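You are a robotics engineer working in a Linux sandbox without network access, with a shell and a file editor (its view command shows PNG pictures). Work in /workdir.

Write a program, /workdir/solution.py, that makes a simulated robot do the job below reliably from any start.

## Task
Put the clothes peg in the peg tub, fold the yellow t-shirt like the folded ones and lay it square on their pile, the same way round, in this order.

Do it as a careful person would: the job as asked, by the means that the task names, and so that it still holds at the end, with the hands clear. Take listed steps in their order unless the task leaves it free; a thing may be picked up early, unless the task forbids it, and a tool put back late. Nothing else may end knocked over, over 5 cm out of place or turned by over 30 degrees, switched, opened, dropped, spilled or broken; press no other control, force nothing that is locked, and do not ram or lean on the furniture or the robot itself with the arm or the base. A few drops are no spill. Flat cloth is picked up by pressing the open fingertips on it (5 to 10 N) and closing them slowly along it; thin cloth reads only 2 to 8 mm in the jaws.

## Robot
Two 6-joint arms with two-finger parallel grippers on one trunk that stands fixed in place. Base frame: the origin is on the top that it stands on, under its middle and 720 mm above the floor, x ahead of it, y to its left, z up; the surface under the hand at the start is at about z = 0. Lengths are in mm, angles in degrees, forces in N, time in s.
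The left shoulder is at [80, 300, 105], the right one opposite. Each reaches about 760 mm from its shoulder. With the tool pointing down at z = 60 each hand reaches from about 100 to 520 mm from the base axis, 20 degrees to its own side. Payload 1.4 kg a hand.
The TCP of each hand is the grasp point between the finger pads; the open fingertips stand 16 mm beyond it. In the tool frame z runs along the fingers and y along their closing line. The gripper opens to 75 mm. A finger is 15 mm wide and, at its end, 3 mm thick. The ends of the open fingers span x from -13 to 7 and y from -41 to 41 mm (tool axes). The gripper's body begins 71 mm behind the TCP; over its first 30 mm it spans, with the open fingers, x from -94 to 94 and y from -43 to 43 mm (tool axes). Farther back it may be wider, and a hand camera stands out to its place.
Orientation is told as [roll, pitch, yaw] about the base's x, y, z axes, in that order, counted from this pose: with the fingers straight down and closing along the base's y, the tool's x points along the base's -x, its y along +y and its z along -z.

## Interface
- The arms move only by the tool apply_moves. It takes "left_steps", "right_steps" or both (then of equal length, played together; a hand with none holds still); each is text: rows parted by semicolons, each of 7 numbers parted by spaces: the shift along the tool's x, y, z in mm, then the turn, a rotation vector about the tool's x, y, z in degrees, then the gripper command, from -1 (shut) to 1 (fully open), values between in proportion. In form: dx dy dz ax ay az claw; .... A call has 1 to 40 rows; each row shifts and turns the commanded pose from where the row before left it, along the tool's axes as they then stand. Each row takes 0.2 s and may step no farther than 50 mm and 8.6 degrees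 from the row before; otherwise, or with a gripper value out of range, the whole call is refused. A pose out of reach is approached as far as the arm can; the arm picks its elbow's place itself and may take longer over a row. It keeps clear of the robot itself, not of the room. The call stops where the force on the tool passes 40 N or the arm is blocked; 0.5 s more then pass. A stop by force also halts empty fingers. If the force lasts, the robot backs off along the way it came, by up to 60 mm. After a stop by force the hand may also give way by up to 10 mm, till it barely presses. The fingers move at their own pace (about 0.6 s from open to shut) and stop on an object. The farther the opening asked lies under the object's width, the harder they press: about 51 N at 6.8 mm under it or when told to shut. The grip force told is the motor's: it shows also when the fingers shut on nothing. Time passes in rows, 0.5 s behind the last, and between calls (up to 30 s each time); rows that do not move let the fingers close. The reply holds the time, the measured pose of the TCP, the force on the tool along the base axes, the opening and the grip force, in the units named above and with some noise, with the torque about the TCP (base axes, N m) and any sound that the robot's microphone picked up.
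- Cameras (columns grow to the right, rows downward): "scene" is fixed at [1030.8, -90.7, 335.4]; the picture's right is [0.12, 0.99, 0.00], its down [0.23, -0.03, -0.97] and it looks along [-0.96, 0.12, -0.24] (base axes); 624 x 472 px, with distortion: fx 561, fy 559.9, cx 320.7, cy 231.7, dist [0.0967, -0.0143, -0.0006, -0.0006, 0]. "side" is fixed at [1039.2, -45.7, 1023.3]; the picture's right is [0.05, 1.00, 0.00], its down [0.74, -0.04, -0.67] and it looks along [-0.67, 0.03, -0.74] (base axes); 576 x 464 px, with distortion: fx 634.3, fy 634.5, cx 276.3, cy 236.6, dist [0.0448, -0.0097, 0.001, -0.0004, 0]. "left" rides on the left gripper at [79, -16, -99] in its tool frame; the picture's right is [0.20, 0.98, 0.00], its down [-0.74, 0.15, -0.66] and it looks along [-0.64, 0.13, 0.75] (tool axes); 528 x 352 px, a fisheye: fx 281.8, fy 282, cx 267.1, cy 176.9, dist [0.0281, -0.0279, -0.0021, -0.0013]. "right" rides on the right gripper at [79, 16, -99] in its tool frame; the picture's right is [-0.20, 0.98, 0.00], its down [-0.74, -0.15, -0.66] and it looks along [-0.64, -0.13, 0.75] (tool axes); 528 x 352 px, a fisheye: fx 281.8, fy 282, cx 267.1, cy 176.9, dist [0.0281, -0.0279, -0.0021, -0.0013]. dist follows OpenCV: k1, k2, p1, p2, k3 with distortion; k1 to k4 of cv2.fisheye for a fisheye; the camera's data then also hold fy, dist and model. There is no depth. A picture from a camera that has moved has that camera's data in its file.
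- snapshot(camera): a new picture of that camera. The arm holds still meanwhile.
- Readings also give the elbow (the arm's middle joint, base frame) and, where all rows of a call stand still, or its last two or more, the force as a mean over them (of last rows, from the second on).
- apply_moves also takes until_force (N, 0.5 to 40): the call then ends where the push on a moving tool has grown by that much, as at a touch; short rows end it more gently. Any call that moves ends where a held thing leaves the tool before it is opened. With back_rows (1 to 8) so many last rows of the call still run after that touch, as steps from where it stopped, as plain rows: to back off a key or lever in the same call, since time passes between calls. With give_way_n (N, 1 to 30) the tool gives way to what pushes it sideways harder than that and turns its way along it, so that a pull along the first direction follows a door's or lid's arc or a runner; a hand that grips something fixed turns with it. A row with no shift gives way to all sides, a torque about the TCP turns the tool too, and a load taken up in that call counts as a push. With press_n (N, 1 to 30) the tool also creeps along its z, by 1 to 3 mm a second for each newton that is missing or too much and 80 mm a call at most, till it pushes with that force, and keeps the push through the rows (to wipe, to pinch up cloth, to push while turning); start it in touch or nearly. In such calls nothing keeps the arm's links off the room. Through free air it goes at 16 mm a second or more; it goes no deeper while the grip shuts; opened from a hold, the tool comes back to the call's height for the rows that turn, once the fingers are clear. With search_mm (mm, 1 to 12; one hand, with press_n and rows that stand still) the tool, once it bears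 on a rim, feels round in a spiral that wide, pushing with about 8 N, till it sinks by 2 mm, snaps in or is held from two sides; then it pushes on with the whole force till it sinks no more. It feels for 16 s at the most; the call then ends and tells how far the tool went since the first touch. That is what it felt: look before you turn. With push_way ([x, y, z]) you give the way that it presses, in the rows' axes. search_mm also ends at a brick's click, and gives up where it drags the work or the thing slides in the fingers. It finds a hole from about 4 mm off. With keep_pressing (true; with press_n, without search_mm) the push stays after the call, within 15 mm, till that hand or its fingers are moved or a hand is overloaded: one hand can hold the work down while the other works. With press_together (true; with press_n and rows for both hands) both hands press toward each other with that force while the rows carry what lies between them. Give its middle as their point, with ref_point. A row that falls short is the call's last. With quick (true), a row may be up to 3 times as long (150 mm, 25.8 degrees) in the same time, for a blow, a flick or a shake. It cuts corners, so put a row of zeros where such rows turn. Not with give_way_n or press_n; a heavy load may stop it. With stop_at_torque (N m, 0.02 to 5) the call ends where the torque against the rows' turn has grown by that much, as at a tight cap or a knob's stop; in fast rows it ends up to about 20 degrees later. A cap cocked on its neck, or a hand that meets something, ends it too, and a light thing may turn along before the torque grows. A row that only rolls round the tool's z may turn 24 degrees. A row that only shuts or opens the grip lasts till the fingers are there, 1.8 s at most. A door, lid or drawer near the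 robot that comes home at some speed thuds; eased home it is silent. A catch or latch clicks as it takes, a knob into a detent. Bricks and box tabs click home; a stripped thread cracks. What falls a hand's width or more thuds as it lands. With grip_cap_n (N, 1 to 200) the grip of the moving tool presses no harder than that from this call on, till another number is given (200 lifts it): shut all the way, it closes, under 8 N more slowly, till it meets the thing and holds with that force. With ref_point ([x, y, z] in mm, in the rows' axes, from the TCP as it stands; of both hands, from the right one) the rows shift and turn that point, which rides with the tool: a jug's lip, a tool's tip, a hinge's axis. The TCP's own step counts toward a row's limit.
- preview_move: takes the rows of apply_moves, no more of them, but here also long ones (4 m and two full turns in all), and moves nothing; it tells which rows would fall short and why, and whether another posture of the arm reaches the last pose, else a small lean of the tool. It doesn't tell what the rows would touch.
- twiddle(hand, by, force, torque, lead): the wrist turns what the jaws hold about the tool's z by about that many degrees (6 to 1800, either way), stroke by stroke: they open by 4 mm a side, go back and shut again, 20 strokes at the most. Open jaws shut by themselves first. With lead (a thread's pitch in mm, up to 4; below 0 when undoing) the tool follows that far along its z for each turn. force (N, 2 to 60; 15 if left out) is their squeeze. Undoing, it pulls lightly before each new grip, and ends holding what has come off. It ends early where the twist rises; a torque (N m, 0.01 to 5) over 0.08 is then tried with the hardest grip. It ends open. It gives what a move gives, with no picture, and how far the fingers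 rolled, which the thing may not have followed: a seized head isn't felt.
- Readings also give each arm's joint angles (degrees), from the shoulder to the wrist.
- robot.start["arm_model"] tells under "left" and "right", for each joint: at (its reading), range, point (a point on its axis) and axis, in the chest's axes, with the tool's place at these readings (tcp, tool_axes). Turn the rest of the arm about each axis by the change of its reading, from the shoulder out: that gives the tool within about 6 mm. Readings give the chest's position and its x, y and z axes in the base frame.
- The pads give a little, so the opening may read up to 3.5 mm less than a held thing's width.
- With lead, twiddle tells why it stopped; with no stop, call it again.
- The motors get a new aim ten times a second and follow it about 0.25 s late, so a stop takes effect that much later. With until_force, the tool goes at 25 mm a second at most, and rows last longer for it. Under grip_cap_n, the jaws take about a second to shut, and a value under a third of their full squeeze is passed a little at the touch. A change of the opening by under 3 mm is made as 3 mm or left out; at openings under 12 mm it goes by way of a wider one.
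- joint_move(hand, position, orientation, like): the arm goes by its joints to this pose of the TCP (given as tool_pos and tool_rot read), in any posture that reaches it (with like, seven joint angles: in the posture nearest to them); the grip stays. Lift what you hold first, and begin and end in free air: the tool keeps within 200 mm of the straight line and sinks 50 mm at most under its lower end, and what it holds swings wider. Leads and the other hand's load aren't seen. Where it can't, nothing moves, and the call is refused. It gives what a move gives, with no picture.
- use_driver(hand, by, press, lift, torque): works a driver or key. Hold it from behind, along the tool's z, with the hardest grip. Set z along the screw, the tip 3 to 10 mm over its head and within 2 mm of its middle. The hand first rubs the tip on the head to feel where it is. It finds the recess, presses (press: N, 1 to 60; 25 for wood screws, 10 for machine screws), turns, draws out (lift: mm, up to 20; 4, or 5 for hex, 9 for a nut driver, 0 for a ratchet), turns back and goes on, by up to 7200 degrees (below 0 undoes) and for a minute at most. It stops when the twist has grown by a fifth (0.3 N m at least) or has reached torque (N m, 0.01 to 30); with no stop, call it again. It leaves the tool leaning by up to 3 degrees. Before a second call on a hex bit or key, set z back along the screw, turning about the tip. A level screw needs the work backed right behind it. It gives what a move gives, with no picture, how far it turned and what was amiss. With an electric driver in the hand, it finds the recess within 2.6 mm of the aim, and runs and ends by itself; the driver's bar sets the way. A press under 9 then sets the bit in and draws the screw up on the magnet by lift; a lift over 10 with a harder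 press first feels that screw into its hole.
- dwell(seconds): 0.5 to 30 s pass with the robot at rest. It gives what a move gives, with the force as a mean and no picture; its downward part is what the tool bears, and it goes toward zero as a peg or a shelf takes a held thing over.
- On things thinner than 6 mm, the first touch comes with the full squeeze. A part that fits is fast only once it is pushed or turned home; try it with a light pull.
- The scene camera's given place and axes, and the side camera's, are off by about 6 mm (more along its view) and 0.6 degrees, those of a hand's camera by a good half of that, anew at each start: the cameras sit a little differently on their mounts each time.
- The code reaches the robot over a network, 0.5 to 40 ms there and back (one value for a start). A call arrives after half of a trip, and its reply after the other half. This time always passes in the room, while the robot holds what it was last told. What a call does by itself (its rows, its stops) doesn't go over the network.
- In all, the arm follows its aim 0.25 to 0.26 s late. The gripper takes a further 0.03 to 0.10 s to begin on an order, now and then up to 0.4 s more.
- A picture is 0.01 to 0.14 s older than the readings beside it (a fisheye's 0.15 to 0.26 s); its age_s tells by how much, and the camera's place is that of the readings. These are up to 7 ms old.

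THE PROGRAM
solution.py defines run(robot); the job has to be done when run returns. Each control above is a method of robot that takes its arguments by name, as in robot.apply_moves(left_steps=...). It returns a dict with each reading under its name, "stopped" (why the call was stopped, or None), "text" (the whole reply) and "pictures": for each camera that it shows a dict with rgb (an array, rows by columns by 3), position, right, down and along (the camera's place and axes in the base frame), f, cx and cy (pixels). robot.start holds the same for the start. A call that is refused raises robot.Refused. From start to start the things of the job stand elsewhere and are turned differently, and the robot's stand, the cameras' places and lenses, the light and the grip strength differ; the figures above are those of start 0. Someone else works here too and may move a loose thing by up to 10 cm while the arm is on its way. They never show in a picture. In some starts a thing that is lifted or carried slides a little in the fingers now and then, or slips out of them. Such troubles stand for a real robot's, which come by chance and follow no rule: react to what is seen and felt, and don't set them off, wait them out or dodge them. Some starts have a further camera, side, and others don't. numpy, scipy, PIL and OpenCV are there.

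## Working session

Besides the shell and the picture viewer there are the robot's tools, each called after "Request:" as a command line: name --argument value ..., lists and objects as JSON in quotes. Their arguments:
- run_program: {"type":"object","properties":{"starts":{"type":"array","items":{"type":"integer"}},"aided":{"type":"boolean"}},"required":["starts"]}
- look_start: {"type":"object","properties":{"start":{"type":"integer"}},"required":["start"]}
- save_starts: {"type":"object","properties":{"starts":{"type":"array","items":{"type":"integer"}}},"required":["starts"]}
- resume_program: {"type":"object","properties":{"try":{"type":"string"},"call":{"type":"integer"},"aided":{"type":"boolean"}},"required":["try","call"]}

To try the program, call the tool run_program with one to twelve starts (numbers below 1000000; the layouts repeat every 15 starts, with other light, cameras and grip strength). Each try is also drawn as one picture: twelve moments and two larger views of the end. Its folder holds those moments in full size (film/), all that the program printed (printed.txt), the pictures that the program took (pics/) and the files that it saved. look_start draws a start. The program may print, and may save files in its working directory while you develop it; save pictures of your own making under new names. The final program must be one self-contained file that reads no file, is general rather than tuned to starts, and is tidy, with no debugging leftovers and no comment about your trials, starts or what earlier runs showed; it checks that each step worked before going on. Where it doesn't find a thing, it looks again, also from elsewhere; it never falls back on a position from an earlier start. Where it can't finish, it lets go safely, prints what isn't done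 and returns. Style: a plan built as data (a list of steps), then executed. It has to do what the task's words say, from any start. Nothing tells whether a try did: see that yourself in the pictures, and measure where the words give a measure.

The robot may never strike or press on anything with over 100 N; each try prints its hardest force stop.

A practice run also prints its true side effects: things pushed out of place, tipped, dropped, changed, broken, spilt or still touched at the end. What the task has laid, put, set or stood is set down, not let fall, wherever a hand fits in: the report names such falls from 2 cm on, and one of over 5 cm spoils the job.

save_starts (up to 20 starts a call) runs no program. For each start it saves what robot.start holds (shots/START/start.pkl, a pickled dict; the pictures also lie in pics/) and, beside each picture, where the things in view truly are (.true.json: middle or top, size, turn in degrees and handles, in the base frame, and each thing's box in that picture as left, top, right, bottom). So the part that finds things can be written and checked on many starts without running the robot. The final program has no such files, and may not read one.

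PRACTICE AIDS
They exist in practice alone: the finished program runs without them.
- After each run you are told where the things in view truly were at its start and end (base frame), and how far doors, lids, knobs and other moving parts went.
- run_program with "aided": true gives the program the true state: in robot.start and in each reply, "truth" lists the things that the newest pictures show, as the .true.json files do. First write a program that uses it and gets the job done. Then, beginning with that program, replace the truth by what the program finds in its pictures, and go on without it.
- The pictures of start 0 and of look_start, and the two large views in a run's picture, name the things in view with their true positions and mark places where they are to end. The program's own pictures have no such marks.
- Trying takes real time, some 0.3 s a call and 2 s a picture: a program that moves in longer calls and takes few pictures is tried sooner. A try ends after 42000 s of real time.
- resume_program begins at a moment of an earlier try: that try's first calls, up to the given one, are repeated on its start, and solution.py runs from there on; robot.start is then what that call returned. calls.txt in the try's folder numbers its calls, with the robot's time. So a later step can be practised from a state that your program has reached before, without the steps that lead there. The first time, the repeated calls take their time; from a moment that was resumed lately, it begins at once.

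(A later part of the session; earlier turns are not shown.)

```bash
cd /workdir; cat dev/src/f_job.py dev/src/g_spread.py
```

```text
# ---------------------------------------------------------------- the job

SIDE = dict(left=1, right=-1)
# Joint readings, alike for both arms.
LOOK = np.array([-15, -12, 93, 74, 31, 78.0])
ASIDE = np.array([-40, -20, 70, 70, 90, 0.0])
SURVEY = ([-4, 13, 39, 36, 34, -103], [20, 28, 30, 80, 94, -107], [17, 10, 79, 83, 99, -88], [60, -29, 120, 72, 146, -109],
          [52, -36, 84, 59, 124, 110], [-55, -32, 74, 82, 91, 106], [-4, 30, 65, 81, 49, 96], LOOK)
FAST = dict(quick=True, speed=500)
BRISK = dict(quick=True, speed=300)
BED = Box(np.array([55.0, 0.0]), 0.0, np.zeros(2))  # where the shirt is spread: a frame at its hem
HELD, FIRM = 0.25, 1.75  # mm between the jaws that tell of cloth, and of a whole ridge of it


@dataclass
class Kind:
    """How a loose thing is told in the pictures."""
    name: str
    find: object
    colour: tuple
    level: float


PEG = Kind("clothes peg", find_peg, RED, PEG_HEIGHT / 2)
TUB = Kind("peg tub", find_tub, GREEN, TUB_HEIGHT)


@dataclass
class Nip:
    """A pinch at an edge: one finger stands on the cloth, the other sweeps the edge up to it."""
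    edge: np.ndarray
    inward: float
    heading: float  # of the ridge between the jaws, at right angles to `inward`
    depth: float = 26.0
    thick: float = 3.0
    level: float = 0.0  # of what the cloth lies on
    swing: float = 0.0  # how much farther the hand leans out as it shuts, to leave room for the other one

    @property
    def opening(self):
        return self.depth + 14


class Robot:
    """What the hands can do, and what they have seen."""

    def __init__(self, robot):
        self.hands = Hands(robot)
        self.pictures = []
        self.table = self.pile = self.pile_home = self.tub = self.tub_home = None
        self.pile_top = 0.0  # without the shirt
        self.lays = 0  # how often the shirt has been taken up to spread it
        self.shirt = None  # the spread shirt: a frame at its hem
        self.slack = 0.0  # how much of its length lies in a loose wave
        self.pack = None  # the folded shirt on the table
        self.under = 0.0  # the length of its lower half
        self.badge = self.print_at = BADGE  # where the print lies on top of the pile, and on the folded shirt

    def go(self, holding=(), **options):
        """Moves the hands named in the options; those in `holding` have to hold cloth after it."""
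        ways = {hand: options.pop(hand) for hand in HANDS if hand in options}
        if not self.hands.move(ways, **options):
            near = all(last.tip is not None and norm(self.hands.tip(hand) - last.tip) < 30 for hand, (*_, last) in ways.items())
            if self.hands.reading["stopped"] or not near:
                raise Trouble(f"a move was cut short ({self.hands.reading['stopped'] or 'out of reach'})")
        if options.get("fine") and not options.get("touching"):
            for hand, listed in ways.items():
                if self.hands.tip(hand)[2] > listed[-1].tip[2] + 12:
                    raise Trouble(f"something is in the way of the {hand} hand")
        for hand in holding:
            if self.hands.opening(hand) < HELD:
                raise Trouble(f"the {hand} hand holds no cloth")

    def go_both(self, pairs, **options):
        self.go(**dict(zip(HANDS, zip(*pairs))), **options)

    def view(self, hand, spot, height, offset=(0.0, 0.0), opening=None):
        joints = self.hands.vantage(hand, spot, height, self.table, offset,
                                    self.hands.aperture[hand] if opening is None else opening)
        self.go(**{hand: [Way(joints=joints, opening=opening)]}, rest=1, **FAST)
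        return self.hands.picture(hand)

    def overlook(self):
        self.go(**{hand: [Way(joints=LOOK, opening=OPEN)] for hand in HANDS}, rest=1, **FAST)
        return [self.hands.picture(hand) for hand in HANDS]

    def cloth(self, z=3.0):
        """The shirt's silhouette; where the usual look doesn't show it, the hands look at the table's ends."""
        pictures = self.overlook()
        for hand, side in SIDE.items():
            if not silhouettes(pictures, self.table, self.pile, z)[0]:
                pictures += [self.view(hand, np.array([300, side * 380, 0]), 450)]
        return Cloth(pictures, self.table, self.pile, z)

    def clearance(self, xy):
        """How much room the tub and the pile leave to the fingers."""
        return np.minimum(self.tub.outside(xy), self.pile.outside(xy) + 10)

    def stance(self, hand, nip):
        """The heading, tilt and lean for a nip that the arm reaches with its elbow well bent."""
        arm, side = self.hands.arms[hand], np.sign(wrap(nip.inward - nip.heading))
        turned, tilt, off = (a.ravel() for a in np.meshgrid(np.r_[-60:61:5.0], np.r_[-20:56:2.5], np.r_[-6:25:3.0]))
        lean = bearing([nip.opening, nip.thick]) + off
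        tools = tool_axes(nip.heading + turned, tilt, side * lean)
        cost = np.abs(turned) + turned ** 2 / 40 + 0.4 * np.abs(tilt) + np.maximum(2.5 * off, -4 * off)
        for z in 0, 70:
            joints, margin = arm.inverse(at_height(nip.edge, nip.level + z) - tools @ TIP, tools)
            cost += 30 * np.maximum(MARGIN + 2 - margin, 0) + 4 * np.maximum(42 - joints[:, 2] - arm.crook, 0)
        best = cost.argmin()
        return nip.heading + turned[best], tilt[best], side * lean[best]

    def nip(self, force=7.0, **nips):
        """Takes hold of the cloth's edge with one hand or both; gives each hand's heading and tilt."""
        if any(self.clearance(nip.edge) < 35 for nip in nips.values() if not nip.level):
            raise Trouble("the cloth lies too close to the tub or the pile")
        stances = {hand: self.stance(hand, nip) for hand, nip in nips.items()}

        def ways(*stages):
            listed = {}
            for hand, nip in nips.items():
                (heading, tilt, lean), side = stances[hand], np.sign(wrap(nip.inward - nip.heading))
                listed[hand] = []
                for z, opening, more in stages:
                    tool, opening = tool_axes(heading, tilt, lean + side * nip.swing * bool(opening)), opening or nip.opening
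                    xy = nip.edge + unit(heading + side * 90) * (nip.depth - opening / 2 - 2)
                    listed[hand].append(Way(at_height(xy, nip.level + z + dip(tool, opening)), tool, opening, **more))
            return listed

        z, sweep = -1, int(np.ceil(max(nip.opening for nip in nips.values()) / 17))
        self.go(**ways((120, None, {}), (75, None, {})), **FAST)
        self.go(**ways((38, None, {})))
        for enough in FIRM, FIRM, HELD:
            self.go(**ways((15, None, {})), fine=True)
            swept = self.hands.move(ways((z + 2, None, dict(press=force - 1, rows=2)), (z, 12, dict(press=force, rows=sweep)),
                                         (z - 1, 4, dict(press=force))), fine=True, touching=True)
            nips = {hand: replace(nip, edge=nip.edge + 12 * swept * unit(nip.inward))
                    for hand, nip in nips.items() if not (swept and self.hands.opening(hand) > enough)}
            if not nips:
                return {hand: stance[:2] for hand, stance in stances.items()}
            z += -3 if swept else 3
            self.go(**{hand: [self.hands.shifted(hand, [0, 0, 6], opening=max(30, self.hands.opening(hand)), rows=2), listed[0]]
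                       for hand, listed in ways((35, None, {})).items()}, speed=150)
        raise Trouble(f"the {min(nips)} hand caught no cloth")

    def let_go(self, hands=HANDS, away=(0.0, 0.0), opening=32.0, up=90.0):
        self.go(**{hand: [Way(opening=opening), self.hands.shifted(hand, at_height(np.multiply(away, [1, SIDE[hand]]), up))]
                   for hand in hands}, **BRISK)

    def recover(self):
        """Sets down on the table whatever the hands still hold, lets go and lifts them clear."""
        hands, ways = self.hands, {}
        for hand in HANDS:
            tip = hands.tip(hand)
            if HELD < hands.opening(hand) < 30 and tip[2] > 45 and self.pile:
                xy = np.array([np.clip(tip[0], 240, 360), np.clip(tip[1], -200, min(200, pile_edge(self) - 120))])
                ways[hand] = [hands.aloft(hand, xy, z, 0) for z in (max(tip[2], 140), 45)]
        if ways:
            hands.move(ways, **BRISK)
        for hand in HANDS:
            up = max(0, 150 - hands.tip(hand)[2])
            hands.move({hand: [Way(opening=max(45, hands.opening(hand))), hands.shifted(hand, [0, 0, up])]}, grip_cap_n=200)


def look_round(job):
    """Checks the arms against their cameras and finds the table."""
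    hands, pictures = job.hands, []
    job.go(**{hand: [hands.shifted(hand, [0, 0, 130])] for hand in HANDS})
    for joints in SURVEY:
        job.go(left=[Way(joints=joints)], right=[Way(joints=joints)], rest=2, **FAST)
        pictures += [hands.picture(hand) for hand in HANDS]
    calibrate(hands.arms, pictures)
    job.table = find_table(pictures)
    job.pictures = pictures


def look_at_pile(job, rough):
    """Whether a closer look shows a rectangle with a print there; that is the top of the pile."""
    spot = at_height(rough.middle, rough.top)
    pictures = [job.view("left", spot, 380, offset) for offset in ((90, -150), (0, 0))]
    calibrate(job.hands.arms, job.pictures + pictures)
    for pile, fill in find_piles(pictures, job.table, level_of(pictures, rough)):
        badge = find_badge(pile.outside(GRID) < -25, coloured(pictures[1:], YELLOW, pile.top)[1])
        if fill > 0.76 and norm(pile.middle - rough.middle) < 130 and badge is not None and norm(pile.local(badge) - BADGE) < 40:
            job.pile, job.pile_top = pile, pile.top
            return True
    return False


def find_the_pile(job):
    for rough, _ in find_piles(job.pictures, job.table, 40.0):
        if look_at_pile(job, rough):
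            job.go(left=[Way(joints=LOOK)], **FAST)
            return
    raise Trouble("the pile of folded t-shirts isn't to be seen")


def spot(job, kind, rough):
    """Looks at a thing from above, first where it is thought to be, then over the rest of the table."""
    spots = [] if rough is None else [(rough.middle, 280)]
    for xy, height in spots + [((300, y), 450) for y in (-200, -400, 0)]:
        found = kind.find([job.view("right", at_height(xy, 0), height)], job.table)
        if found and norm(found.middle - xy) > 45:
            found = kind.find([job.view("right", at_height(found.middle, 0), 280)], job.table)
        if found:
            return found
    raise Trouble(f"the {kind.name} isn't to be seen")


def hover(job, kind, thing, ways):
    """Brings the right hand over a thing, and follows it if it has been moved meanwhile; gives its place."""
    for _ in range(4):
        job.go(right=ways(thing), rest=1, **FAST)
        if lies_in(job.hands.picture("right"), job.table, thing, kind.colour, kind.level):
            return thing
        thing = spot(job, kind, thing)
    raise Trouble(f"the {kind.name} isn't where it was seen")


def handy(job, hand, xy, heading, period):
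    """The heading, of those that are as good, that suits the wrist best."""
    azimuth = job.hands.arms[hand].azimuth(xy)
    return azimuth + wrap(heading - azimuth, period)


def peg_in_tub(job, rough):
    """Finds the tub anew, and tells whether the peg lies in it."""
    job.tub = spot(job, TUB, rough)
    return lies_in(job.hands.picture("right"), job.table, replace(job.tub, size=job.tub.size - 20), RED, PEG.level)


def put_peg_in_tub(job):
    hands = job.hands

    def over(box, period, z, opening=None):
        tool = tool_axes(handy(job, "right", box.middle, box.heading, period))
        tool = hands.arms["right"].within_reach(at_height(box.middle, 60), tool)[1]
        return Way(at_height(box.middle, z + dip(tool, 45)), tool, opening)

    job.go(right=[Way(opening=OPEN)], grip_cap_n=200)
    if peg_in_tub(job, job.tub or find_tub(job.pictures, job.table)):
        return
    peg = spot(job, PEG, find_peg(job.pictures, job.table))
    peg = hover(job, PEG, peg, lambda peg: [over(peg, 180, z, 60) for z in (130, 65)])
    job.go(right=[over(peg, 180, 35)])
    job.go(right=[over(peg, 180, 3)], fine=True, speed=120)
    job.go(right=[Way(opening=0)], grip_cap_n=15, touching=True)
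    job.go(right=[hands.shifted("right", [0, 0, 110])])
    tub = hover(job, TUB, spot(job, TUB, job.tub), lambda tub: [over(tub, 90, 120)])
    if hands.opening("right") < 4:
        raise Trouble("the clothes peg isn't in the hand")
    job.go(right=[over(tub, 90, 75)])
    job.go(right=[over(tub, 90, 8)], fine=True, speed=120)
    job.go(right=[Way(opening=42), over(tub, 90, 110), Way(opening=OPEN)], grip_cap_n=200)
    if not peg_in_tub(job, tub):
        raise Trouble("the clothes peg isn't in the tub")


def carry_tub(job, goal):
    """Carries the tub by a wall, and sets it down on a goal."""
    hands, hand, tub = job.hands, "right", job.tub
    goal, arm = goal.facing(tub.heading), hands.arms[hand]

    def grip(box, wall, flip, z, **more):
        return way(box.middle + (tub.size.mean() / 2 - 2) * unit(box.heading + wall), z, box.heading + wall + flip, **more)

    def ease(choice):
        ways = [grip(box, *choice, 45) for box in (tub, goal)]
        joints, margin = arm.inverse(np.array([w.tip - w.tool @ TIP for w in ways]), np.array([w.tool for w in ways]))
        return min(margin.min(), 25) - np.abs(joints[:, 5]).max() / 20

    choice = max(((wall, flip) for wall in (0, 90, 180, 270) for flip in (90, -90)), key=ease)
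    tub = hover(job, TUB, tub, lambda found: [grip(found.facing(tub.heading), *choice, 125, opening=36)]).facing(tub.heading)
    job.tub_home = job.tub_home or tub
    job.go(**{hand: [grip(tub, *choice, 75)]})
    job.go(**{hand: [grip(tub, *choice, 28)]}, fine=True, speed=120)
    job.go(**{hand: [Way(opening=0)]}, grip_cap_n=25, touching=True)
    if hands.opening(hand) < HELD:
        raise Trouble("the peg tub isn't in the hand")
    job.go(**{hand: [grip(tub, *choice, 42), grip(goal, *choice, 42)]}, speed=150)
    job.go(**{hand: [grip(goal, *choice, 27)]}, speed=80, fine=True, touching=True)
    job.go(**{hand: [Way(opening=30), grip(goal, *choice, 130), Way(opening=OPEN)]}, grip_cap_n=200)
    if not peg_in_tub(job, goal):
        raise Trouble("the clothes peg isn't in the tub")
    if norm(job.tub.middle - goal.middle) > 20 or abs(wrap(job.tub.heading - goal.heading, 90)) > 15:
        raise Trouble("the peg tub doesn't stand where it should")


def make_room(job):
    """Sets the tub aside, in the table's front right corner."""
    corner = replace(job.table, middle=job.table.corners(-62)[1])
    if norm(job.tub.middle - corner.middle) > 25:
        carry_tub(job, corner)


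def put_tub_back(job):
    if job.tub_home:
        job.tub = spot(job, TUB, job.tub)
        if norm(job.tub.middle - job.tub_home.middle) > 15 or abs(wrap(job.tub.heading - job.tub_home.heading, 90)) > 10:
            carry_tub(job, job.tub_home)


# ---------------------------------------------------------------- spreading the shirt

HELD_AT = 25.0  # from the hem to where a nip at its corner holds
ALOFT = 295.0, 420.0  # where the shirt is held up by two ends: along the bed, and how high
MOST_LAYS = 45
COLUMN = 146.0  # how far the fingertips keep from the axis of their arm's column
CREASE, HEM_CREASE = 98.0, 110.0  # from the middle line to where the sleeves and the hem's corners are folded in


def front(job, y=0.0):
    """The x of the table's front edge."""
    return np.interp(y, *job.table.corners()[1:3].T[::-1])


def table_end(job, frame, across=0.0):
    """How far along a frame the table reaches."""
    x, y = frame.point(0, across)
    return (front(job, y) - x) / unit(frame.heading)[0]


def pile_edge(job):
    """The y at which the pile begins."""
    return job.pile.corners()[:, 1].min()


def other(hand):
    return HANDS[1 - HANDS.index(hand)]


def cramped(job, xy):
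    """By how much the tub, the pile, the arms' columns and the table's edge leave too little room for a nip at some points."""
    to_columns = np.min([np.linalg.norm(xy - arm.base, axis=1) for arm in job.hands.arms.values()], 0)
    return np.maximum([45 - job.clearance(xy), COLUMN + 14 - to_columns, xy[:, 0] + 25 - front(job, xy[:, 1])], 0).sum(0)


def corner_nip(job, hand, cloth, corner, depth=38.0, thick=3.0):
    corner = cloth.rim[(np.linalg.norm(cloth.rim - corner, axis=1) + 10 * cramped(job, cloth.rim)).argmin()]
    inward = bearing(cloth.around(corner, 55) - corner)
    return Nip(corner, inward, handy(job, hand, corner, inward + 90, 180), depth, thick)


def take_up(job, **nips):
    """Nips the shirt and lifts it a little."""
    hands, stances = job.hands, job.nip(**nips)
    job.go(**{hand: [hands.aloft(hand, hands.tip(hand), 120, stances[hand][0])] for hand in nips}, holding=nips, **BRISK)


def fetch_corner(job, hand, cloth, corner):
    """One hand draws a corner to where the other one reaches it."""
    hands, goal = job.hands, np.array([min(390, front(job) - 70), -SIDE[hand] * 60])
    take_up(job, **{hand: corner_nip(job, hand, cloth, corner)})
    path = (goal + [-30, SIDE[hand] * 110], 170), (goal, 20)
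    job.go(**{hand: [hands.aloft(hand, xy, z, hands.heading(hand)) for xy, z in path]}, holding=[hand], **BRISK)
    job.let_go([hand], away=(0, -20), opening=45)
    cloth = job.cloth()
    tips = cloth.tips()
    return cloth, tips[np.linalg.norm(tips - goal, axis=1).argmin()]


def take_far_end(job, holder):
    """One hand draws the shirt out into a band; the other one takes the band's end."""
    hands, side, taker = job.hands, SIDE[holder], other(holder)
    x, first = min(310, front(job) - 140), min(-side * 130, pile_edge(job) - 110)
    last = min(290, pile_edge(job)) if side > 0 else first - 390
    path = (first + side * 70, 380), (first, 590), (first + side * 80, 520), (last, 600 - 0.9 * abs(last - first))
    job.go(**{holder: [hands.aloft(holder, (x, y), z, -side * 30) for y, z in path]}, holding=[holder], **BRISK)
    pictures = []
    for y in first + side * np.array([50, 220]):
        pictures.append(job.view(taker, np.array([x, y, 0]), 380, (0, -side * 50)))
        if patches(coloured(pictures, YELLOW, 3.0, job.pile)[0], 15000):
            break
    band = Cloth(pictures, job.table, job.pile)
    take_up(job, **{taker: corner_nip(job, taker, band, band.outermost(-side * 115), 30)})


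def level_pair(job, frame, along, z, span, turned=0.0):
    """Waypoints for both hands abreast; a hand that passes its arm's column keeps clear of it."""
    pair = []
    for hand, side in SIDE.items():
        ahead, beside = frame.local(job.hands.arms[hand].base) - [along, 0]
        out = min(span / 2, side * beside - np.sqrt(COLUMN ** 2 - ahead ** 2)) if abs(ahead) < COLUMN else span / 2
        pair.append(job.hands.aloft(hand, frame.point(along, side * out), z, frame.heading - side * turned))
    return pair


def stretch(job, frame, along, z, turned, step, give):
    """Draws the hands apart till the cloth holds them back; gives the span at which it is just taut."""
    hands = job.hands
    span = min(norm(hands.tip("left") - hands.tip("right")), 440)
    job.go_both([level_pair(job, frame, 330, 320, span - 20, turned), level_pair(job, frame, along, z, span - 10, turned)],
                holding=HANDS, **BRISK)
    for span in np.r_[span + step:640:step]:
        job.go_both([level_pair(job, frame, along, z, span, turned)], holding=HANDS, touching=True, speed=150)
        got = norm(hands.tip("left") - hands.tip("right"))
        if span - got > give:
            break
    return got - give / 3


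def brink(job, frame):
    """How far along a frame the shirt hangs clear of the table."""
    return min(500, table_end(job, frame) + 20)


def draw_on(job, frame, span, length, end, far, turns, dragged):
    """Hangs the shirt beyond the table's front edge and draws it on, till the hands are at `end` along the frame.

    Its lower end, `length` under the hands, is dragged some way and comes to lie at `far`."""
    start = brink(job, frame)
    alongs = np.linspace(start - 100, end, 7)
    path = [(start, length + 55), (start, start + length - far - dragged),
            *zip(alongs, np.maximum(alongs + length - far - (dragged - 25) * np.linspace(0.8, 0, 7), 14)), (end, 14)]
    job.go_both([level_pair(job, frame, along, z, span, np.interp(along, [end + 85, start], turns[::-1])) for along, z in path],
                holding=HANDS, quick=True, speed=220)


def ends_frame(job):
    """The line on which a shirt that is held by two ends clears the pile."""
    return replace(BED, middle=BED.point(0, min(25, pile_edge(job) - 305)))


def span_of_ends(job):
    return stretch(job, ends_frame(job), *ALOFT, 0, 30, 26)


def lay_by_ends(job, span, holder):
    """Lays down the shirt that hangs by two ends; if these lie too close together, `holder` takes another one first.

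    All that hangs is drawn out on the table; what the table is too short for comes to lie in waves by the hands."""
    frame, base = ends_frame(job), job.hands.arms["left"].base
    if span < 460:
        job.go(**{holder: [Way(opening=OPEN), Way(), Way(joints=ASIDE)]}, **FAST)
        take_far_end(job, other(holder))
        span = span_of_ends(job)
    length = hanging_length(Picture(job.hands.robot.snapshot(camera="scene")["pictures"]["scene"]), frame, *ALOFT)
    beside_base = min(abs(base[1] - span / 2 - side * frame.middle[1]) for side in (1, -1))
    far, clear = table_end(job, frame) - 55, base[0] - BED.middle[0] + np.sqrt(max(185 ** 2 - beside_base ** 2, 0))
    draw_on(job, frame, span, length, max(min(clear, far + 170 - length), 15), far, (0, 0), 50)
    job.let_go(away=(-5, 5), opening=36)
    return "ends"


def lay_by_corner(job, holder, nip):
    """One hand takes a corner, the other one the end that then trails."""
    job.go(**{other(holder): [Way(joints=ASIDE)]}, **FAST)
    take_up(job, **{holder: nip})
    take_far_end(job, holder)
    return lay_by_ends(job, span_of_ends(job), holder)


def lay_from_heap(job, cloth, misses):
    """Takes the shirt by a corner on the right, another one after each miss."""
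    corner = cloth.outermost(-90 + (0, -40, 40)[misses % 3], 1)
    if job.hands.arms["right"].radius(corner) > 540:
        cloth, corner = fetch_corner(job, "left", cloth, corner)
    return lay_by_corner(job, "right", corner_nip(job, "right", cloth, corner, *((38, 3), (52, 12))[misses % 2]))


def turn_over(job, cloth):
    """The right hand draws its sleeve over to the left, where the left hand takes it."""
    job.go(left=[Way(joints=ASIDE)], **FAST)
    take_up(job, right=corner_nip(job, "right", cloth, cloth.outermost(-90, 1)))
    x, path = min(310, front(job) - 140), ((-150, 380), (-170, 570), (-120, 380), (10, 130), (140, 20))
    job.go(right=[job.hands.aloft("right", (x, y), z, 30) for y, z in path], holding=["right"], **BRISK)
    job.let_go(["right"], opening=45)
    cloth = job.cloth()
    return lay_by_corner(job, "left", corner_nip(job, "left", cloth, cloth.outermost(90, 1)))


def take_corners(job, cloth, corners):
    """Both hands take a corner each; gives the hand that has the second one."""
    takers = HANDS if corners[0][1] > corners[1][1] else HANDS[::-1]
    take_up(job, **{hand: corner_nip(job, hand, cloth, corners[takers.index(hand)], 34) for hand in HANDS})
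    return takers[1]


def lay_by_corners(job, holder):
    """Lays down the shirt that hangs by two corners; their span tells whether they are the hem's."""
    span = span_of_ends(job)
    return lay_by_hem(job) if 285 < span < 365 else lay_by_ends(job, span, holder)


def lay_by_hem(job):
    """Lays down the shirt that hangs by its hem, with the collar away from the robot, and folds the corners in."""
    hands, length = job.hands, LENGTH + 10 - HELD_AT
    span = stretch(job, BED, brink(job, BED), length + 50, 95, 15, 15)
    if span > 360:
        return lay_by_ends(job, span_of_ends(job), "left")
    tuck = np.clip(length - 10 - table_end(job, BED), 0, 23)  # keeps the neck in sight on a short table
    draw_on(job, BED, span, length, 15, 15 + length - tuck, (95, 150), 110)
    job.shirt, job.slack = replace(BED, middle=(hands.tip("left") + hands.tip("right"))[:2] / 2 - [HELD_AT, 0]), 0.0
    for hand in HANDS:
        turn_in_corner(job, hand, span / 2)
    return "hem"


def turn_in_corner(job, hand, out):
    """A hand takes the corner that it holds over the crease, slantwise, so as not to pull at the sleeve."""
    frame, radius, side = job.shirt, out - HEM_CREASE, SIDE[hand]

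    def at(angle, z, beyond=0.0, **more):
        share = angle / 180
        xy = frame.point(HELD_AT + 18 * share, side * (HEM_CREASE + radius * unit(angle)[0] - beyond))
        tool = swung(swung(tool_axes(-side * (150 + 25 * share)), -side * 90, 25 * share), 180, 15 * share)
        return Way(at_height(xy, z), turn_z(frame.heading) @ tool, **more)

    job.go(**{hand: [at(45, 12 + 0.55 * radius), at(90, 12 + 0.85 * radius), at(135, 16 + 0.55 * radius), at(180, 22)]},
           holding=[hand], speed=150)
    job.go(**{hand: [at(180, 20, opening=24), at(180, 24, 8), at(180, 85, 5), way((240, side * 190), 190, -side * 120)]}, **BRISK)


def follow(job, cloth):
    """Brings the shirt's frame up to date by its neck, where that shows about where it should."""
    frame, collar, misfit = cloth.collar(job.shirt)
    if misfit < 3 and -38 < collar - LENGTH < 28 + job.slack / 2:
        job.shirt = replace(frame, middle=frame.point(collar - LENGTH, 0))


def lies_spread(job, cloth):
    """Whether the shirt lies straight, with its back up, at its full length and width, and with both shoulders out."""
    job.shirt = replace(job.shirt, heading=1.3 * bearing(cloth.middle - job.shirt.middle))
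    follow(job, cloth)
    frame = job.shirt
    return cloth.face > 0 and abs(frame.heading) < 8.5 and all(
        side * frame.local(cloth.crossing(frame.point(along, 0), frame.heading + side * 90))[1] > 135
        for along in (min(LENGTH - 70, table_end(job, frame) - 15), LENGTH - 140, LENGTH - 210) for side in (1, -1))


def partners(cloth, otherwise):
    """After a lay by two ends: one of them and a loose corner, which most likely are both the hem's or both the sleeves'.

    A free corner of the hem shows as a point with a straight edge to the nearer end. A free sleeve
    is slim and lies far from the other one, which makes the fuller end. With `otherwise` it gives the less likely pair."""
    ends = [cloth.outermost(toward, 1) for toward in (-100, 100)]
    line = replace(BED, middle=np.mean(ends, 0), heading=bearing(ends[1] - ends[0]) - 90)
    tips = [tip for tip in cloth.tips() if line.local(tip)[0] > 55 and min(norm(tip - end) for end in ends) > 90]
    if not tips:
        return None
    point = max(tips, key=lambda tip: line.local(tip)[0])
    near, far = sorted(ends, key=lambda end: norm(end - point))
    crooked = np.abs(sample(cloth.depth, np.linspace(point, 0.3 * point + 0.7 * near, 15))).mean()
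    like_hem = 230 < norm(near - point) < min(340, norm(far - point) - 40) and crooked < 24 and cloth.filling(point, 100) < 0.31
    if like_hem != otherwise:
        return point, near

    def like_sleeves(pair):
        tip, end = pair
        return norm(tip - end) + 0.7 * line.local(tip)[0] + 800 * cloth.filling(end, 110) - 700 * cloth.filling(tip, 100)

    return max(product(tips, ends), key=like_sleeves)


def next_lay(job, cloth, lays, misses):
    """Takes the shirt up in the way that suits how it lies, and lays it down; tells by what it was held."""
    hem, corners = cloth.hem(), None
    if hem and misses < 2:
        take_corners(job, cloth, hem.point(0, np.array([-0.5, 0.5]) * hem.size[1]))
        return lay_by_hem(job)
    if lays[-1] == "hem" and cloth.face < 0 and not misses:
        return turn_over(job, cloth)
    if lays[-1] == "hem" and cloth.face > 0:
        corners = [cloth.outermost(toward, 1) for toward in (70, -70)]
    elif lays[-1] == "ends":
        corners = partners(cloth, otherwise=lays[-3:] == ["ends"] * 3 and len(lays) % 2 == 0)
    if corners and misses < 2:
        return lay_by_corners(job, take_corners(job, cloth, corners))
    return lay_from_heap(job, cloth, misses)


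def spread_shirt(job):
    """A lay by two ends frees the hem; a lay by the hem spreads the rest."""
    lays, misses, before = ["heap"], 0, None
    while job.lays < MOST_LAYS:
        cloth = job.cloth()
        if misses and (cloth.mask ^ before).sum() > 0.25 * before.sum():
            lays.append("heap")
        if lays[-1] == "hem" and not misses and lies_spread(job, cloth):
            return
        job.lays += 1
        try:
            lays.append(next_lay(job, cloth, lays, misses))
            misses = 0
        except Trouble as trouble:
            print(f"The t-shirt is taken up anew: {trouble}.")
            misses, before = misses + 1, cloth.mask
            job.recover()
    raise Trouble("the t-shirt doesn't lie spread out")
```

```bash
cd /workdir; cat dev/src/h_fold.py dev/src/i_pile.py dev/src/j_plan.py
```

```text
# ---------------------------------------------------------------- folding

HALF = 240.0  # the length of the folded shirt
# The shoulders' way over the crease, so low that the sleeves can't swing out:
# the angle, the height as a share of the radius, and the tools' lean, roll and tilt.
ARC = (50, 0.3, 42, 62, 25), (95, 0.36, 42, 95, 15), (130, 0.33, 40, 122, 5), (160, 0.2, 38, 143, 0)


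def look_at_shirt(job):
    cloth = job.cloth(z=7)
    follow(job, cloth)
    return cloth, job.shirt


def fold_inward(job, hand, nip, shift):
    """Takes an edge over the crease and a little way along the shirt, and wipes it off the fingers."""
    frame, side = job.shirt, SIDE[hand]
    job.go(**{other(hand): [Way(joints=ASIDE)]}, **FAST)
    heading, tilt = job.nip(**{hand: nip})[hand]
    along, out = frame.local(job.hands.tip(hand))
    radius, mirrored = max(side * out - CREASE, 12), 2 * frame.heading - heading

    def at(angle, z, arch=0.0, beyond=0.0, **more):
        share = angle / 180
        xy = frame.point(along + shift * (1 - unit(angle)[0]) / 2, side * (CREASE + radius * unit(angle)[0]))
        tool = tool_axes(heading + (mirrored - heading) * share, tilt, side * 22 * share)
        z += arch * radius + 9 * share + dip(tool, 8)
        return Way(at_height(xy + beyond * unit(mirrored - side * 90), z), tool, **more)

    job.go(**{hand: [at(45, 8, 0.55), at(90, 8, 0.8), at(135, 8, 0.55), at(180, 12)]}, holding=[hand], quick=True, speed=160)
    job.go(**{hand: [at(180, 7), at(180, 7, 0, 4, opening=14), at(180, 9, 0, 40), at(180, 70, 0, 56)]}, fine=True, speed=150)


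def fold_side(job, hand, cloth):
    """Folds in a sleeve, or else what sticks out farthest on its side."""
    frame, side = job.shirt, SIDE[hand]
    along, out = (frame.local(cloth.rim) * [1, side]).T
    widest = out[along > 270].max(initial=0)
    if widest < HALF_WIDTH:
        edge = cloth.rim[(out - cramped(job, cloth.rim)).argmax()]
        return fold_inward(job, hand, Nip(edge, frame.heading - side * 90, frame.heading, 22, 5), 0)
    short = np.maximum(widest - max(0.37 * (widest - HALF_WIDTH), 6) - out, 0)
    edge = cloth.rim[(np.abs(along - 315) + 8 * short + 20 * cramped(job, cloth.rim)).argmin()]
    inward = frame.heading - side * np.clip(-side * wrap(bearing(cloth.around(edge, 60) - edge) - frame.heading), 60, 125)
    return fold_inward(job, hand, Nip(edge, inward, inward + side * 90), min(8, LENGTH - 140 - frame.local(edge)[0]))


def fold_sides(job):
    """Folds both sides in, till nothing sticks out beyond the creases."""
    for _ in range(6):
        cloth, frame = look_at_shirt(job)
        along, across = frame.local(cloth.rim).T
        if cloth.face < 0 or along.min() > 90 + job.slack or along.max() < min(LENGTH - 45, table_end(job, frame) - 10):
            raise Trouble("the t-shirt no longer lies at its full length")
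        wide = [hand for hand, side in SIDE.items() if (side * across).max() > CREASE + 24]
        if not wide:
            return
        try:
            fold_side(job, wide[0], cloth)
        except Trouble as trouble:
            print(f"A side is folded anew: {trouble}.")
            job.recover()
    raise Trouble("the t-shirt's sides aren't folded in")


def take_shoulders(job, cloth):
    """Both hands nip the creases, as near to the collar as the table reaches."""
    frame = job.shirt

    def shoulder(side):
        along = min(LENGTH - 30, table_end(job, frame, side * CREASE) - 25)
        edge = cloth.crossing(frame.point(along, 0), frame.heading + side * 90)
        return Nip(edge, frame.heading - side * 122, frame.heading - side * 32, 36, 9)

    job.nip(**{hand: shoulder(side) for hand, side in SIDE.items()})


def draw_collar_in(job):
    """Draws a collar that hangs over the table's edge on to the table; the shirt lies in a loose wave behind it."""
    if table_end(job, job.shirt) < LENGTH - 65:
        cloth, frame = look_at_shirt(job)
        take_shoulders(job, cloth)
        by = LENGTH - 15 - table_end(job, frame)
        job.go(**{hand: [job.hands.shifted(hand, at_height(-share * by * unit(frame.heading), up))
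                         for share, up in ((0.1, 30), (0.8, 36), (1, 14))] for hand in HANDS}, holding=HANDS, speed=130)
        job.shirt, job.slack = replace(frame, middle=frame.point(-by, 0)), job.slack + by
        job.let_go(away=(0, 20), opening=30)


def fold_in_half(job):
    """Both hands draw the shirt out by its shoulders, and take them over to the hem."""
    hands, (cloth, frame) = job.hands, look_at_shirt(job)
    foot = frame.local(cloth.crossing(frame.point(HALF, 0), frame.heading + 180))[0] - job.slack
    lower = np.interp(foot, [5, 45], [HALF - 4, HALF - 22])  # from the hem to the crease, less where the hem is turned up
    take_shoulders(job, cloth)
    tips = np.array([frame.local(hands.tip(hand)) for hand in HANDS])
    held_at, half = tips[:, 0].mean(), max(np.ptp(tips[:, 1]) / 2 + 6, 72)
    within_reach = [along for along in np.r_[held_at:700:2.0]
                    if all(hands.arms[hand].radius(frame.point(along, side * half)) < 610 for hand, side in SIDE.items())]
    drawn = min(275 - frame.point(lower / 2, 0)[0], max(within_reach, default=held_at) - held_at)
    crease, radius = lower + drawn, held_at - lower

    def pair(angle, z, lean, roll, tilt=0.0, wider=0.0, beyond=0.0):
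        left = 1 - angle / 180
        along = crease + radius * unit(angle)[0] + 6 * (1 - left) - beyond
        return tuple(way(frame.point(along + (tip[0] - held_at) * unit(angle)[0], tips[:, 1].mean() * left + side * (half + wider)),
                         z, frame.heading, tilt, -side * lean, side * roll) for tip, side in zip(tips, (1, -1)))

    arc = [pair(angle, 18 + share * radius, *turned) for angle, share, *turned in ARC]
    job.go_both([pair(0, 30, 15, 32, 18, beyond=drawn - 15), pair(8, 40, 22, 34, 32)], holding=HANDS, speed=150)
    job.go_both([*arc, pair(180, 24, 36, 152)], holding=HANDS, quick=True, speed=170)
    job.go_both([(Way(opening=22),) * 2, pair(180, 32, 34, 150, 0, 22), pair(180, 75, 30, 140, 0, 40),
                 pair(180, 150, 15, 110, 10, 60, -40)], quick=True, speed=200)
    job.pack, job.under = replace(frame, middle=frame.point(crease - HALF / 2, 0)), lower - max(foot, 0)


# ---------------------------------------------------------------- sliding the pile

SPIN = 87.0  # the mean distance of the pile's weight from its middle
BODY = np.array([[-94, 43, -71], [-94, -43, -71], [-94, 43, -101], [-94, -43, -101], [95, 0, -110]])  # of the gripper
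MOTOR = 46.0  # the radius of the wrist's outer motor, and how far out from the tool's axis its middle lies


@dataclass(frozen=True)
class Pusher:
    """A side of the fingers to push with."""
    twist: float  # the tool's heading, counted from the push's
    slope: float  # the tilt at which that side stands upright
    least: float  # the least tilt at which the gripper clears three folded shirts
    opening: float
    half: float  # from the middle of the fingertips to that side


BROAD = Pusher(180, 14, -24, OPEN, 10), Pusher(0, 34, 0, OPEN, 10)
NARROW = Pusher(90, 14, -24, 0, 3),


def to_walls(job, points):
    """How far points lie from the walls behind the table and on its left."""
    return (job.table.local(points) * [1, -1] + job.table.size / 2).min(-1)


def pushing(job, place, toward, offset, pusher, back=0.0):
    """The fingers behind the pile, their side as upright as the arm and the walls allow."""
    arm, heading, depth = job.hands.arms["left"], place.heading + toward, place.size[toward // 90 % 2] / 2 - 5
    tilts = np.r_[pusher.slope + 4:pusher.least + 0.8 * max(place.top - 62, 0) - 1:-2.0]
    tools = np.array([swung(tool_axes(heading + pusher.twist), heading, tilt) for tilt in tilts])
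    behind = depth + pusher.half + back + place.top * np.tan(np.radians(np.maximum(pusher.slope - tilts, 0)))
    tips = np.c_[place.middle + offset * unit(heading + 90) - behind[:, None] * unit(heading), np.zeros(len(tilts))]
    tcps = tips - tools @ TIP
    motors = (tcps - tools @ (arm.hand + [0, 0, 35]))[:, :2] + MOTOR * unit(arm.azimuth(tips[0]))
    room = np.min([to_walls(job, motors) - MOTOR, to_walls(job, tips), *(to_walls(job, tcps + tools @ point) for point in BODY)], 0)
    fits = (arm.inverse(tcps, tools)[1] > MARGIN + 1) & (room > 10)
    return Way(tips[fits.argmax()], tools[fits.argmax()], pusher.opening) if fits.any() else None


def push_ways(job, places, toward, offset, pushers):
    """The waypoints that push the pile through some places, if the arm gets to all of them."""
    for pusher in pushers:
        ways = [pushing(job, place, toward, offset, pusher, back) for place, back in
                ((places[0], 27), *product(places[1:], [0]), (places[-1], 24))]
        if all(ways):
            return ways
    return None


def misfit(goal, middle, heading):
    """How far a place of the pile lies from a goal; a turn counts by what it does to the pile's rim."""
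    return np.hypot(np.linalg.norm(middle - goal.middle, axis=-1), 1.6 * (heading - goal.heading))


def plan_push(job, goal):
    """The steady push that brings the pile nearest to a goal: its waypoints, and where it leaves the pile."""
    pile, column, share = job.pile, job.hands.arms["left"].base, np.linspace(0, 1, 9)[:, None]
    faces = [toward for toward in (0, 90, 180, 270) if any(push_ways(job, [pile], toward, offset, BROAD) for offset in (0, -35, 35))]
    toward, slant, turned, length = (a.ravel() for a in np.meshgrid(faces, np.r_[-8:9:4.0], np.r_[-40:41:4.0], np.r_[15:440:15.0]))
    offsets = -SPIN ** 2 * np.radians(turned) / length - pile.size[toward // 90 % 2] / 2 * np.tan(np.radians(slant))
    headings = pile.heading + share * turned
    middles = pile.middle + (share * length * np.sinc(share * turned / 360) * unit(toward + slant + (pile.heading + headings) / 2)).transpose(1, 2, 0)
    beyond = [np.abs(((column - middles) * unit(headings.T + 90 * axis).T).sum(-1)) - pile.size[axis] / 2 for axis in (0, 1)]
    clear = np.hypot(*np.maximum(beyond, 0)).min(0) > min(72, pile.outside(column) - 2)
    order = np.argsort(misfit(goal, middles[-1], headings[-1]) ** 2 + (slant / 1.5) ** 2 + (offsets / 4) ** 2)
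    for index in order[(clear & (np.abs(offsets) < 46) & (job.table.outside(middles[-1]) < -110))[order]][:500]:
        places = [replace(pile, middle=middle, heading=heading) for middle, heading in zip(middles[:, index], headings[:, index])]
        ways = push_ways(job, places, toward[index], offsets[index], BROAD)
        if ways:
            return ways, places[-1]
    raise Trouble("the left hand can't get behind the pile")


def top_of_pile(job):
    job.go(right=[Way(joints=ASIDE)], **FAST)
    picture = job.view("left", at_height(job.pile.middle, job.pile.top), 380, opening=0)
    return Cloth([picture], job.table, job.pack, job.pile.top, job.pile.middle)


def see_pile(job):
    """Brings the pile's place up to date by the rim and the print of its top shirt."""
    pile, top = job.pile, top_of_pile(job)
    seen = top.rectangle(pile.heading)
    if top.badge is None or norm(seen.middle - pile.middle) > 230 or np.abs(seen.size - pile.size).max() > 70:
        raise Trouble("the pile of folded t-shirts isn't to be seen")
    job.pile = replace(pile, middle=top.badge - job.badge @ seen.axes, heading=seen.heading)
    if norm(job.pile.middle - pile.middle) > 80:
        see_pile(job)


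def push_pile(job, ways, place, gap=3.0):
    """One push with the fingertips just over the table, and a look at where it has left the pile."""
    first, clear = ways[0], ways[-1]

    def above(way, z, xy=None):
        return replace(way, tip=at_height(way.tip if xy is None else xy, z))

    job.go(left=[above(first, 190, job.pile.middle), above(first, 115)], right=[Way(joints=ASIDE), Way()], **FAST)
    job.go(left=[above(first, 65)])
    job.go(left=[above(first, 14), replace(above(first, -1), press=9, rows=2)], fine=True, touching=True, speed=130)
    felt = job.hands.tip("left")[2]
    if felt > 11:
        raise Trouble("something is in the way of the left hand")
    *through, last = (above(way, gap + felt * share) for way, share in zip(ways, np.linspace(1, 0.4, len(ways))))
    job.pile = replace(place, middle=(job.pile.middle + place.middle) / 2)
    job.go(left=[*through, Way(rows=2), last], fine=True, touching=True, speed=110)
    job.pile = place
    job.go(left=[above(clear, 125), above(clear, 190, (clear.tip[:2] + place.middle) / 2)], **BRISK)
    see_pile(job)


def slide_pile(job, goal, within):
    """Pushes the pile till it stands `within` so many mm of a goal, or no push brings it much nearer."""
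    gap = 3.0
    for _ in range(6):
        off = misfit(goal, job.pile.middle, job.pile.heading)
        if off < within:
            return
        ways, place = plan_push(job, goal)
        if misfit(goal, place.middle, place.heading) > off - 10:
            break
        try:
            push_pile(job, ways, place, gap)
        except Trouble as trouble:
            print(f"The pile is pushed anew: {trouble}.")
            gap += 3
            job.recover()
            see_pile(job)
    if misfit(goal, job.pile.middle, job.pile.heading) > 2 * within:
        raise Trouble("the pile doesn't stand where it should")


def make_way(job):
    """Slides the pile toward the wall, where it would leave the fingers too little room at the spread shirt's sleeve."""
    job.pack = None
    if job.pile.outside(BED.point(*SLEEVE.T)).min() < 40:
        look_at_pile(job, job.pile)
        job.pile_home = job.pile_home or job.pile
        goal = np.array([315, 480 - max(195 - to_walls(job, np.array([315, 480])), 0)])
        slide_pile(job, replace(job.pile, middle=goal, heading=0.0), 18)


def bring_pile(job):
    """Slides the pile off the wall, past the arm's column and up beside the folded shirt, where both hands reach it."""
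    see_pile(job)
    job.pile_home = job.pile_home or job.pile
    goal = replace(job.pile, middle=np.array([305, max(job.pack.middle[1] + 275, 240)]), heading=-15.0)
    if job.pile.middle[1] > goal.middle[1] + 80 and not push_ways(job, [job.pile], 270, 0, BROAD):
        places = [replace(job.pile, middle=job.pile.point(0, across)) for across in np.r_[0:-101:-25]]
        ways = push_ways(job, places, 270, 0, NARROW)
        if ways:
            push_pile(job, ways, places[-1])
    y = job.pile.middle[1]
    if y > 400 and job.pile.point(0, 300 - y)[0] < 230:
        push_pile(job, *plan_push(job, replace(job.pile, middle=np.array([315, y - 30]), heading=-5.0)))
    slide_pile(job, goal, 40)


def put_pile_back(job):
    if job.pile_home:
        see_pile(job)
        slide_pile(job, job.pile_home, 22)


# ---------------------------------------------------------------- on to the pile

PACK_HEIGHT = 18.0
ALL_LAYERS = 5.0  # mm between the jaws that tell of both halves of the folded shirt


def find_pack(job):
    """The folded shirt's silhouette and its rectangle, as seen from right above."""
    job.go(right=[Way(joints=ASIDE)], **FAST)
    picture = job.view("left", at_height(job.pack.middle, 0), 430, opening=0)
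    cloth = Cloth([picture], job.table, job.pile, PACK_HEIGHT)
    job.pack = cloth.rectangle(job.pack.heading)
    return cloth, job.pack


def check_pack(job):
    """The folded shirt has to be of the pile's size, with nothing sticking out and the print in its place."""
    cloth, pack = find_pack(job)
    if not (215 < pack.size[0] < 262 and 192 < pack.size[1] < 236):
        raise Trouble("the folded t-shirt isn't of the size of those on the pile")
    if pack.outside(cloth.rim).max() > 15:
        raise Trouble("something sticks out of the folded t-shirt")
    if cloth.badge is None or np.any(np.abs(pack.local(cloth.badge) - [25, -5]) > 22):
        raise Trouble("the folded t-shirt's front doesn't lie square on top")


def lay_on_pile(job, depth=54):
    """Both hands take all layers at the collar's end, hang the fold over the pile's far edge and draw the shirt on."""
    hands, pile, (cloth, pack) = job.hands, replace(job.pile, middle=job.pile.point(0, -4)), find_pack(job)
    if hands.arms["right"].radius(pile.point(130, -60)) > 670:
        raise Trouble("the right hand doesn't reach the pile")
    job.go(left=[Way(joints=LOOK)], **FAST)
    job.print_at = BADGE if cloth.badge is None else pack.local(cloth.badge)
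    held = pack.point(pack.size[0] / 2 - np.clip(job.under - 35, 150, pack.size[0] - 50), 0)
    job.nip(10.0, **{hand: Nip(cloth.crossing(held, pack.heading + side * 90), pack.heading - side * 90, pack.heading,
                               depth, thick=6, swing=12) for hand, side in SIDE.items()})
    tips = np.array([pack.local(hands.tip(hand)) for hand in HANDS])
    length = pack.size[0] / 2 - tips[:, 0].mean()  # from the hands to the fold

    def pair(frame, ahead, up, wider=-1.0, **more):
        """Both hands over the table or the pile, `ahead` of where they hold the shirt that lies flat there."""
        raised = min(up / length, 1)
        return tuple(way(frame.point(tip[0] + ahead, tip[1] + side * wider), frame.top + up, frame.heading,
                         25 * raised, -side * (20 - 12 * raised ** 2), **more) for tip, side in zip(tips, (1, -1)))

    def release(frame):
        job.go_both([pair(frame, 0, 19, 2)], fine=True, speed=120)
        job.go_both([pair(frame, 0, 22, depth / 2 - 4, opening=depth - 6, rows=3), pair(frame, 0, 28, depth - 4),
                     pair(frame, 0, 105, depth)], fine=True, speed=130)

    if min(map(hands.opening, HANDS)) < ALL_LAYERS:
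        release(pack)
        raise Trouble("the hands didn't catch all layers of the folded t-shirt")
    for pairs in ([pair(pack, 5, 55), pair(pack, 0.2 * length, 0.75 * length), pair(pack, 0.7 * length, pile.top + length + 40)],
                  [pair(pile, length + 15, length + 40), pair(pile, length + 15, length + 40, rows=2)],
                  [pair(pile, length + 20, length - 12), pair(pile, 85, 55), pair(pile, 14, 52, 1)]):
        job.go_both(pairs, speed=135)
        if min(map(hands.opening, HANDS)) < ALL_LAYERS - 0.5:
            raise Trouble("the folded t-shirt has come undone")
    release(pile)


def pat_smooth(job):
    """The open fingers press down the sides of the shirt on the pile."""
    pile = job.pile

    def pat(along, up):
        spots = {hand: pile.point(along, side * 88) for hand, side in SIDE.items()}
        return tuple(Way(at_height(xy, pile.top + up), swung(tool_axes(handy(job, hand, xy, pile.heading + 90, 180)),
                                                            pile.heading - SIDE[hand] * 90, 18), 60) for hand, xy in spots.items())

    for along in -5, 70:
        job.go_both([pat(along, 100), pat(along, 70)], **BRISK)
        job.go_both([pat(along, 10)], fine=True, touching=True, speed=130)
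        job.go_both([pat(along, 100)])


def check_pile(job):
    """The shirt has to lie within the pile's edges, square, and with its print where it was before the lay."""
    pile = job.pile = replace(job.pile, top=job.pile_top + PACK_HEIGHT)
    top = top_of_pile(job)
    if top.badge is None or np.any(np.abs(pile.local(top.badge) - job.print_at) > 18):
        raise Trouble("the t-shirt doesn't lie in the middle of the pile")
    job.badge = pile.local(top.badge)
    if pile.outside(top.rim).max() > 27:
        raise Trouble("the t-shirt hangs over the pile's edge")


def take_off_pile(job):
    """Lifts a shirt that lies on or against the pile straight up, so as not to drag the others along, and lays it on the table."""
    hands, job.badge = job.hands, BADGE
    pile = job.pile = replace(job.pile, top=job.pile_top)
    pictures, nip = job.overlook(), Nip(pile.point(20, 25), pile.heading - 90, pile.heading, 54, 3, pile.top + 4)
    if any(patch.sum() * CELL ** 2 > 25000 for patch in silhouettes(pictures, job.table, pile, 3.0)[0]):
        cloth = Cloth(pictures, job.table, pile)
        if pile.outside(cloth.rim).min() > 30:
            return
        nip = corner_nip(job, "left", cloth, cloth.outermost(-90))
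    job.go(right=[Way(joints=ASIDE)], **FAST)
    job.nip(left=nip)
    over, goal = hands.tip("left")[:2], np.array([min(330, front(job) - 150), -40])
    path = (over, 200), (over, 350), (over, 520), (goal, 520), (goal + [-30, -50], 250), (goal + [-60, -110], 40)
    job.go(left=[hands.aloft("left", xy, z, hands.heading("left")) for xy, z in path], holding=["left"], **BRISK)
    job.let_go(["left"], opening=45)


# ---------------------------------------------------------------- the plan

def clear_hands(job):
    job.go(**{hand: [Way(joints=LOOK, opening=OPEN)] for hand in HANDS}, **FAST)


@dataclass
class Step:
    """A step raises Trouble where it finds that it hasn't worked; the plan then goes back and tries again."""
    aim: str
    action: object
    tries: int = 3
    back_to: object = None  # the action to go on with after a failure, if not the step's own
    remedy: object = None  # what has to be done before that
    needed: bool = True  # whether the steps after it depend on it


PLAN = [
    Step("find the table", look_round),
    Step("find the pile", find_the_pile, back_to=look_round),
    Step("put the clothes peg in the peg tub", put_peg_in_tub, tries=6),
    Step("set the peg tub aside", make_room, back_to=put_peg_in_tub, needed=False),
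    Step("slide the pile out of the way", make_way, tries=2, needed=False),
    Step("spread the t-shirt out", spread_shirt),
    Step("fold the t-shirt's sides in", fold_sides, tries=8, back_to=make_way),
    Step("draw the collar on to the table", draw_collar_in, tries=6, back_to=fold_sides),
    Step("fold the t-shirt in half", fold_in_half, tries=6, back_to=fold_sides),
    Step("get the t-shirt folded like those on the pile", check_pack, tries=8, back_to=make_way, needed=False),
    Step("bring the pile within reach of both hands", bring_pile, needed=False),
    Step("lay the t-shirt on the pile", lay_on_pile, tries=6, back_to=check_pack, remedy=take_off_pile),
    Step("pat the t-shirt smooth", pat_smooth, tries=1, needed=False),
    Step("get the t-shirt square on the pile", check_pile, tries=4, back_to=make_way, remedy=take_off_pile),
]
TIDY_UP = [
    Step("put the pile back", put_pile_back, needed=False),
    Step("put the peg tub back", put_tub_back, tries=4, needed=False),
    Step("take the hands clear", clear_hands),
]


def attempt(job, action):
    """Tells whether an action worked; where it didn't, the hands let go safely."""
    for work in action, Robot.recover:
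        try:
            work(job)
            return work is action
        except (Trouble, job.hands.robot.Refused) as trouble:
            print(f"Trouble: {trouble}.")
    return False


def execute(job, plan):
    """Works through a plan; gives the aims that it didn't reach."""
    actions, failures, undone, index = [step.action for step in plan], [0] * len(plan), {}, 0
    while index < len(plan):
        step = plan[index]
        undone.pop(index, None)
        if attempt(job, step.action):
            index += 1
            continue
        failures[index] += 1
        if failures[index] < step.tries:
            if step.remedy:
                attempt(job, step.remedy)
            index = actions.index(step.back_to or step.action)
        elif step.needed:
            undone.update({later: plan[later].aim for later in range(index, len(plan))})
            break
        else:
            undone[index] = step.aim
            index += 1
    return list(undone.values())


def run(robot):
    job = Robot(robot)
    undone = execute(job, PLAN) + execute(job, TIDY_UP)
    print("Not done: " + "; ".join(undone) + "." if undone else "The job is done.")
```

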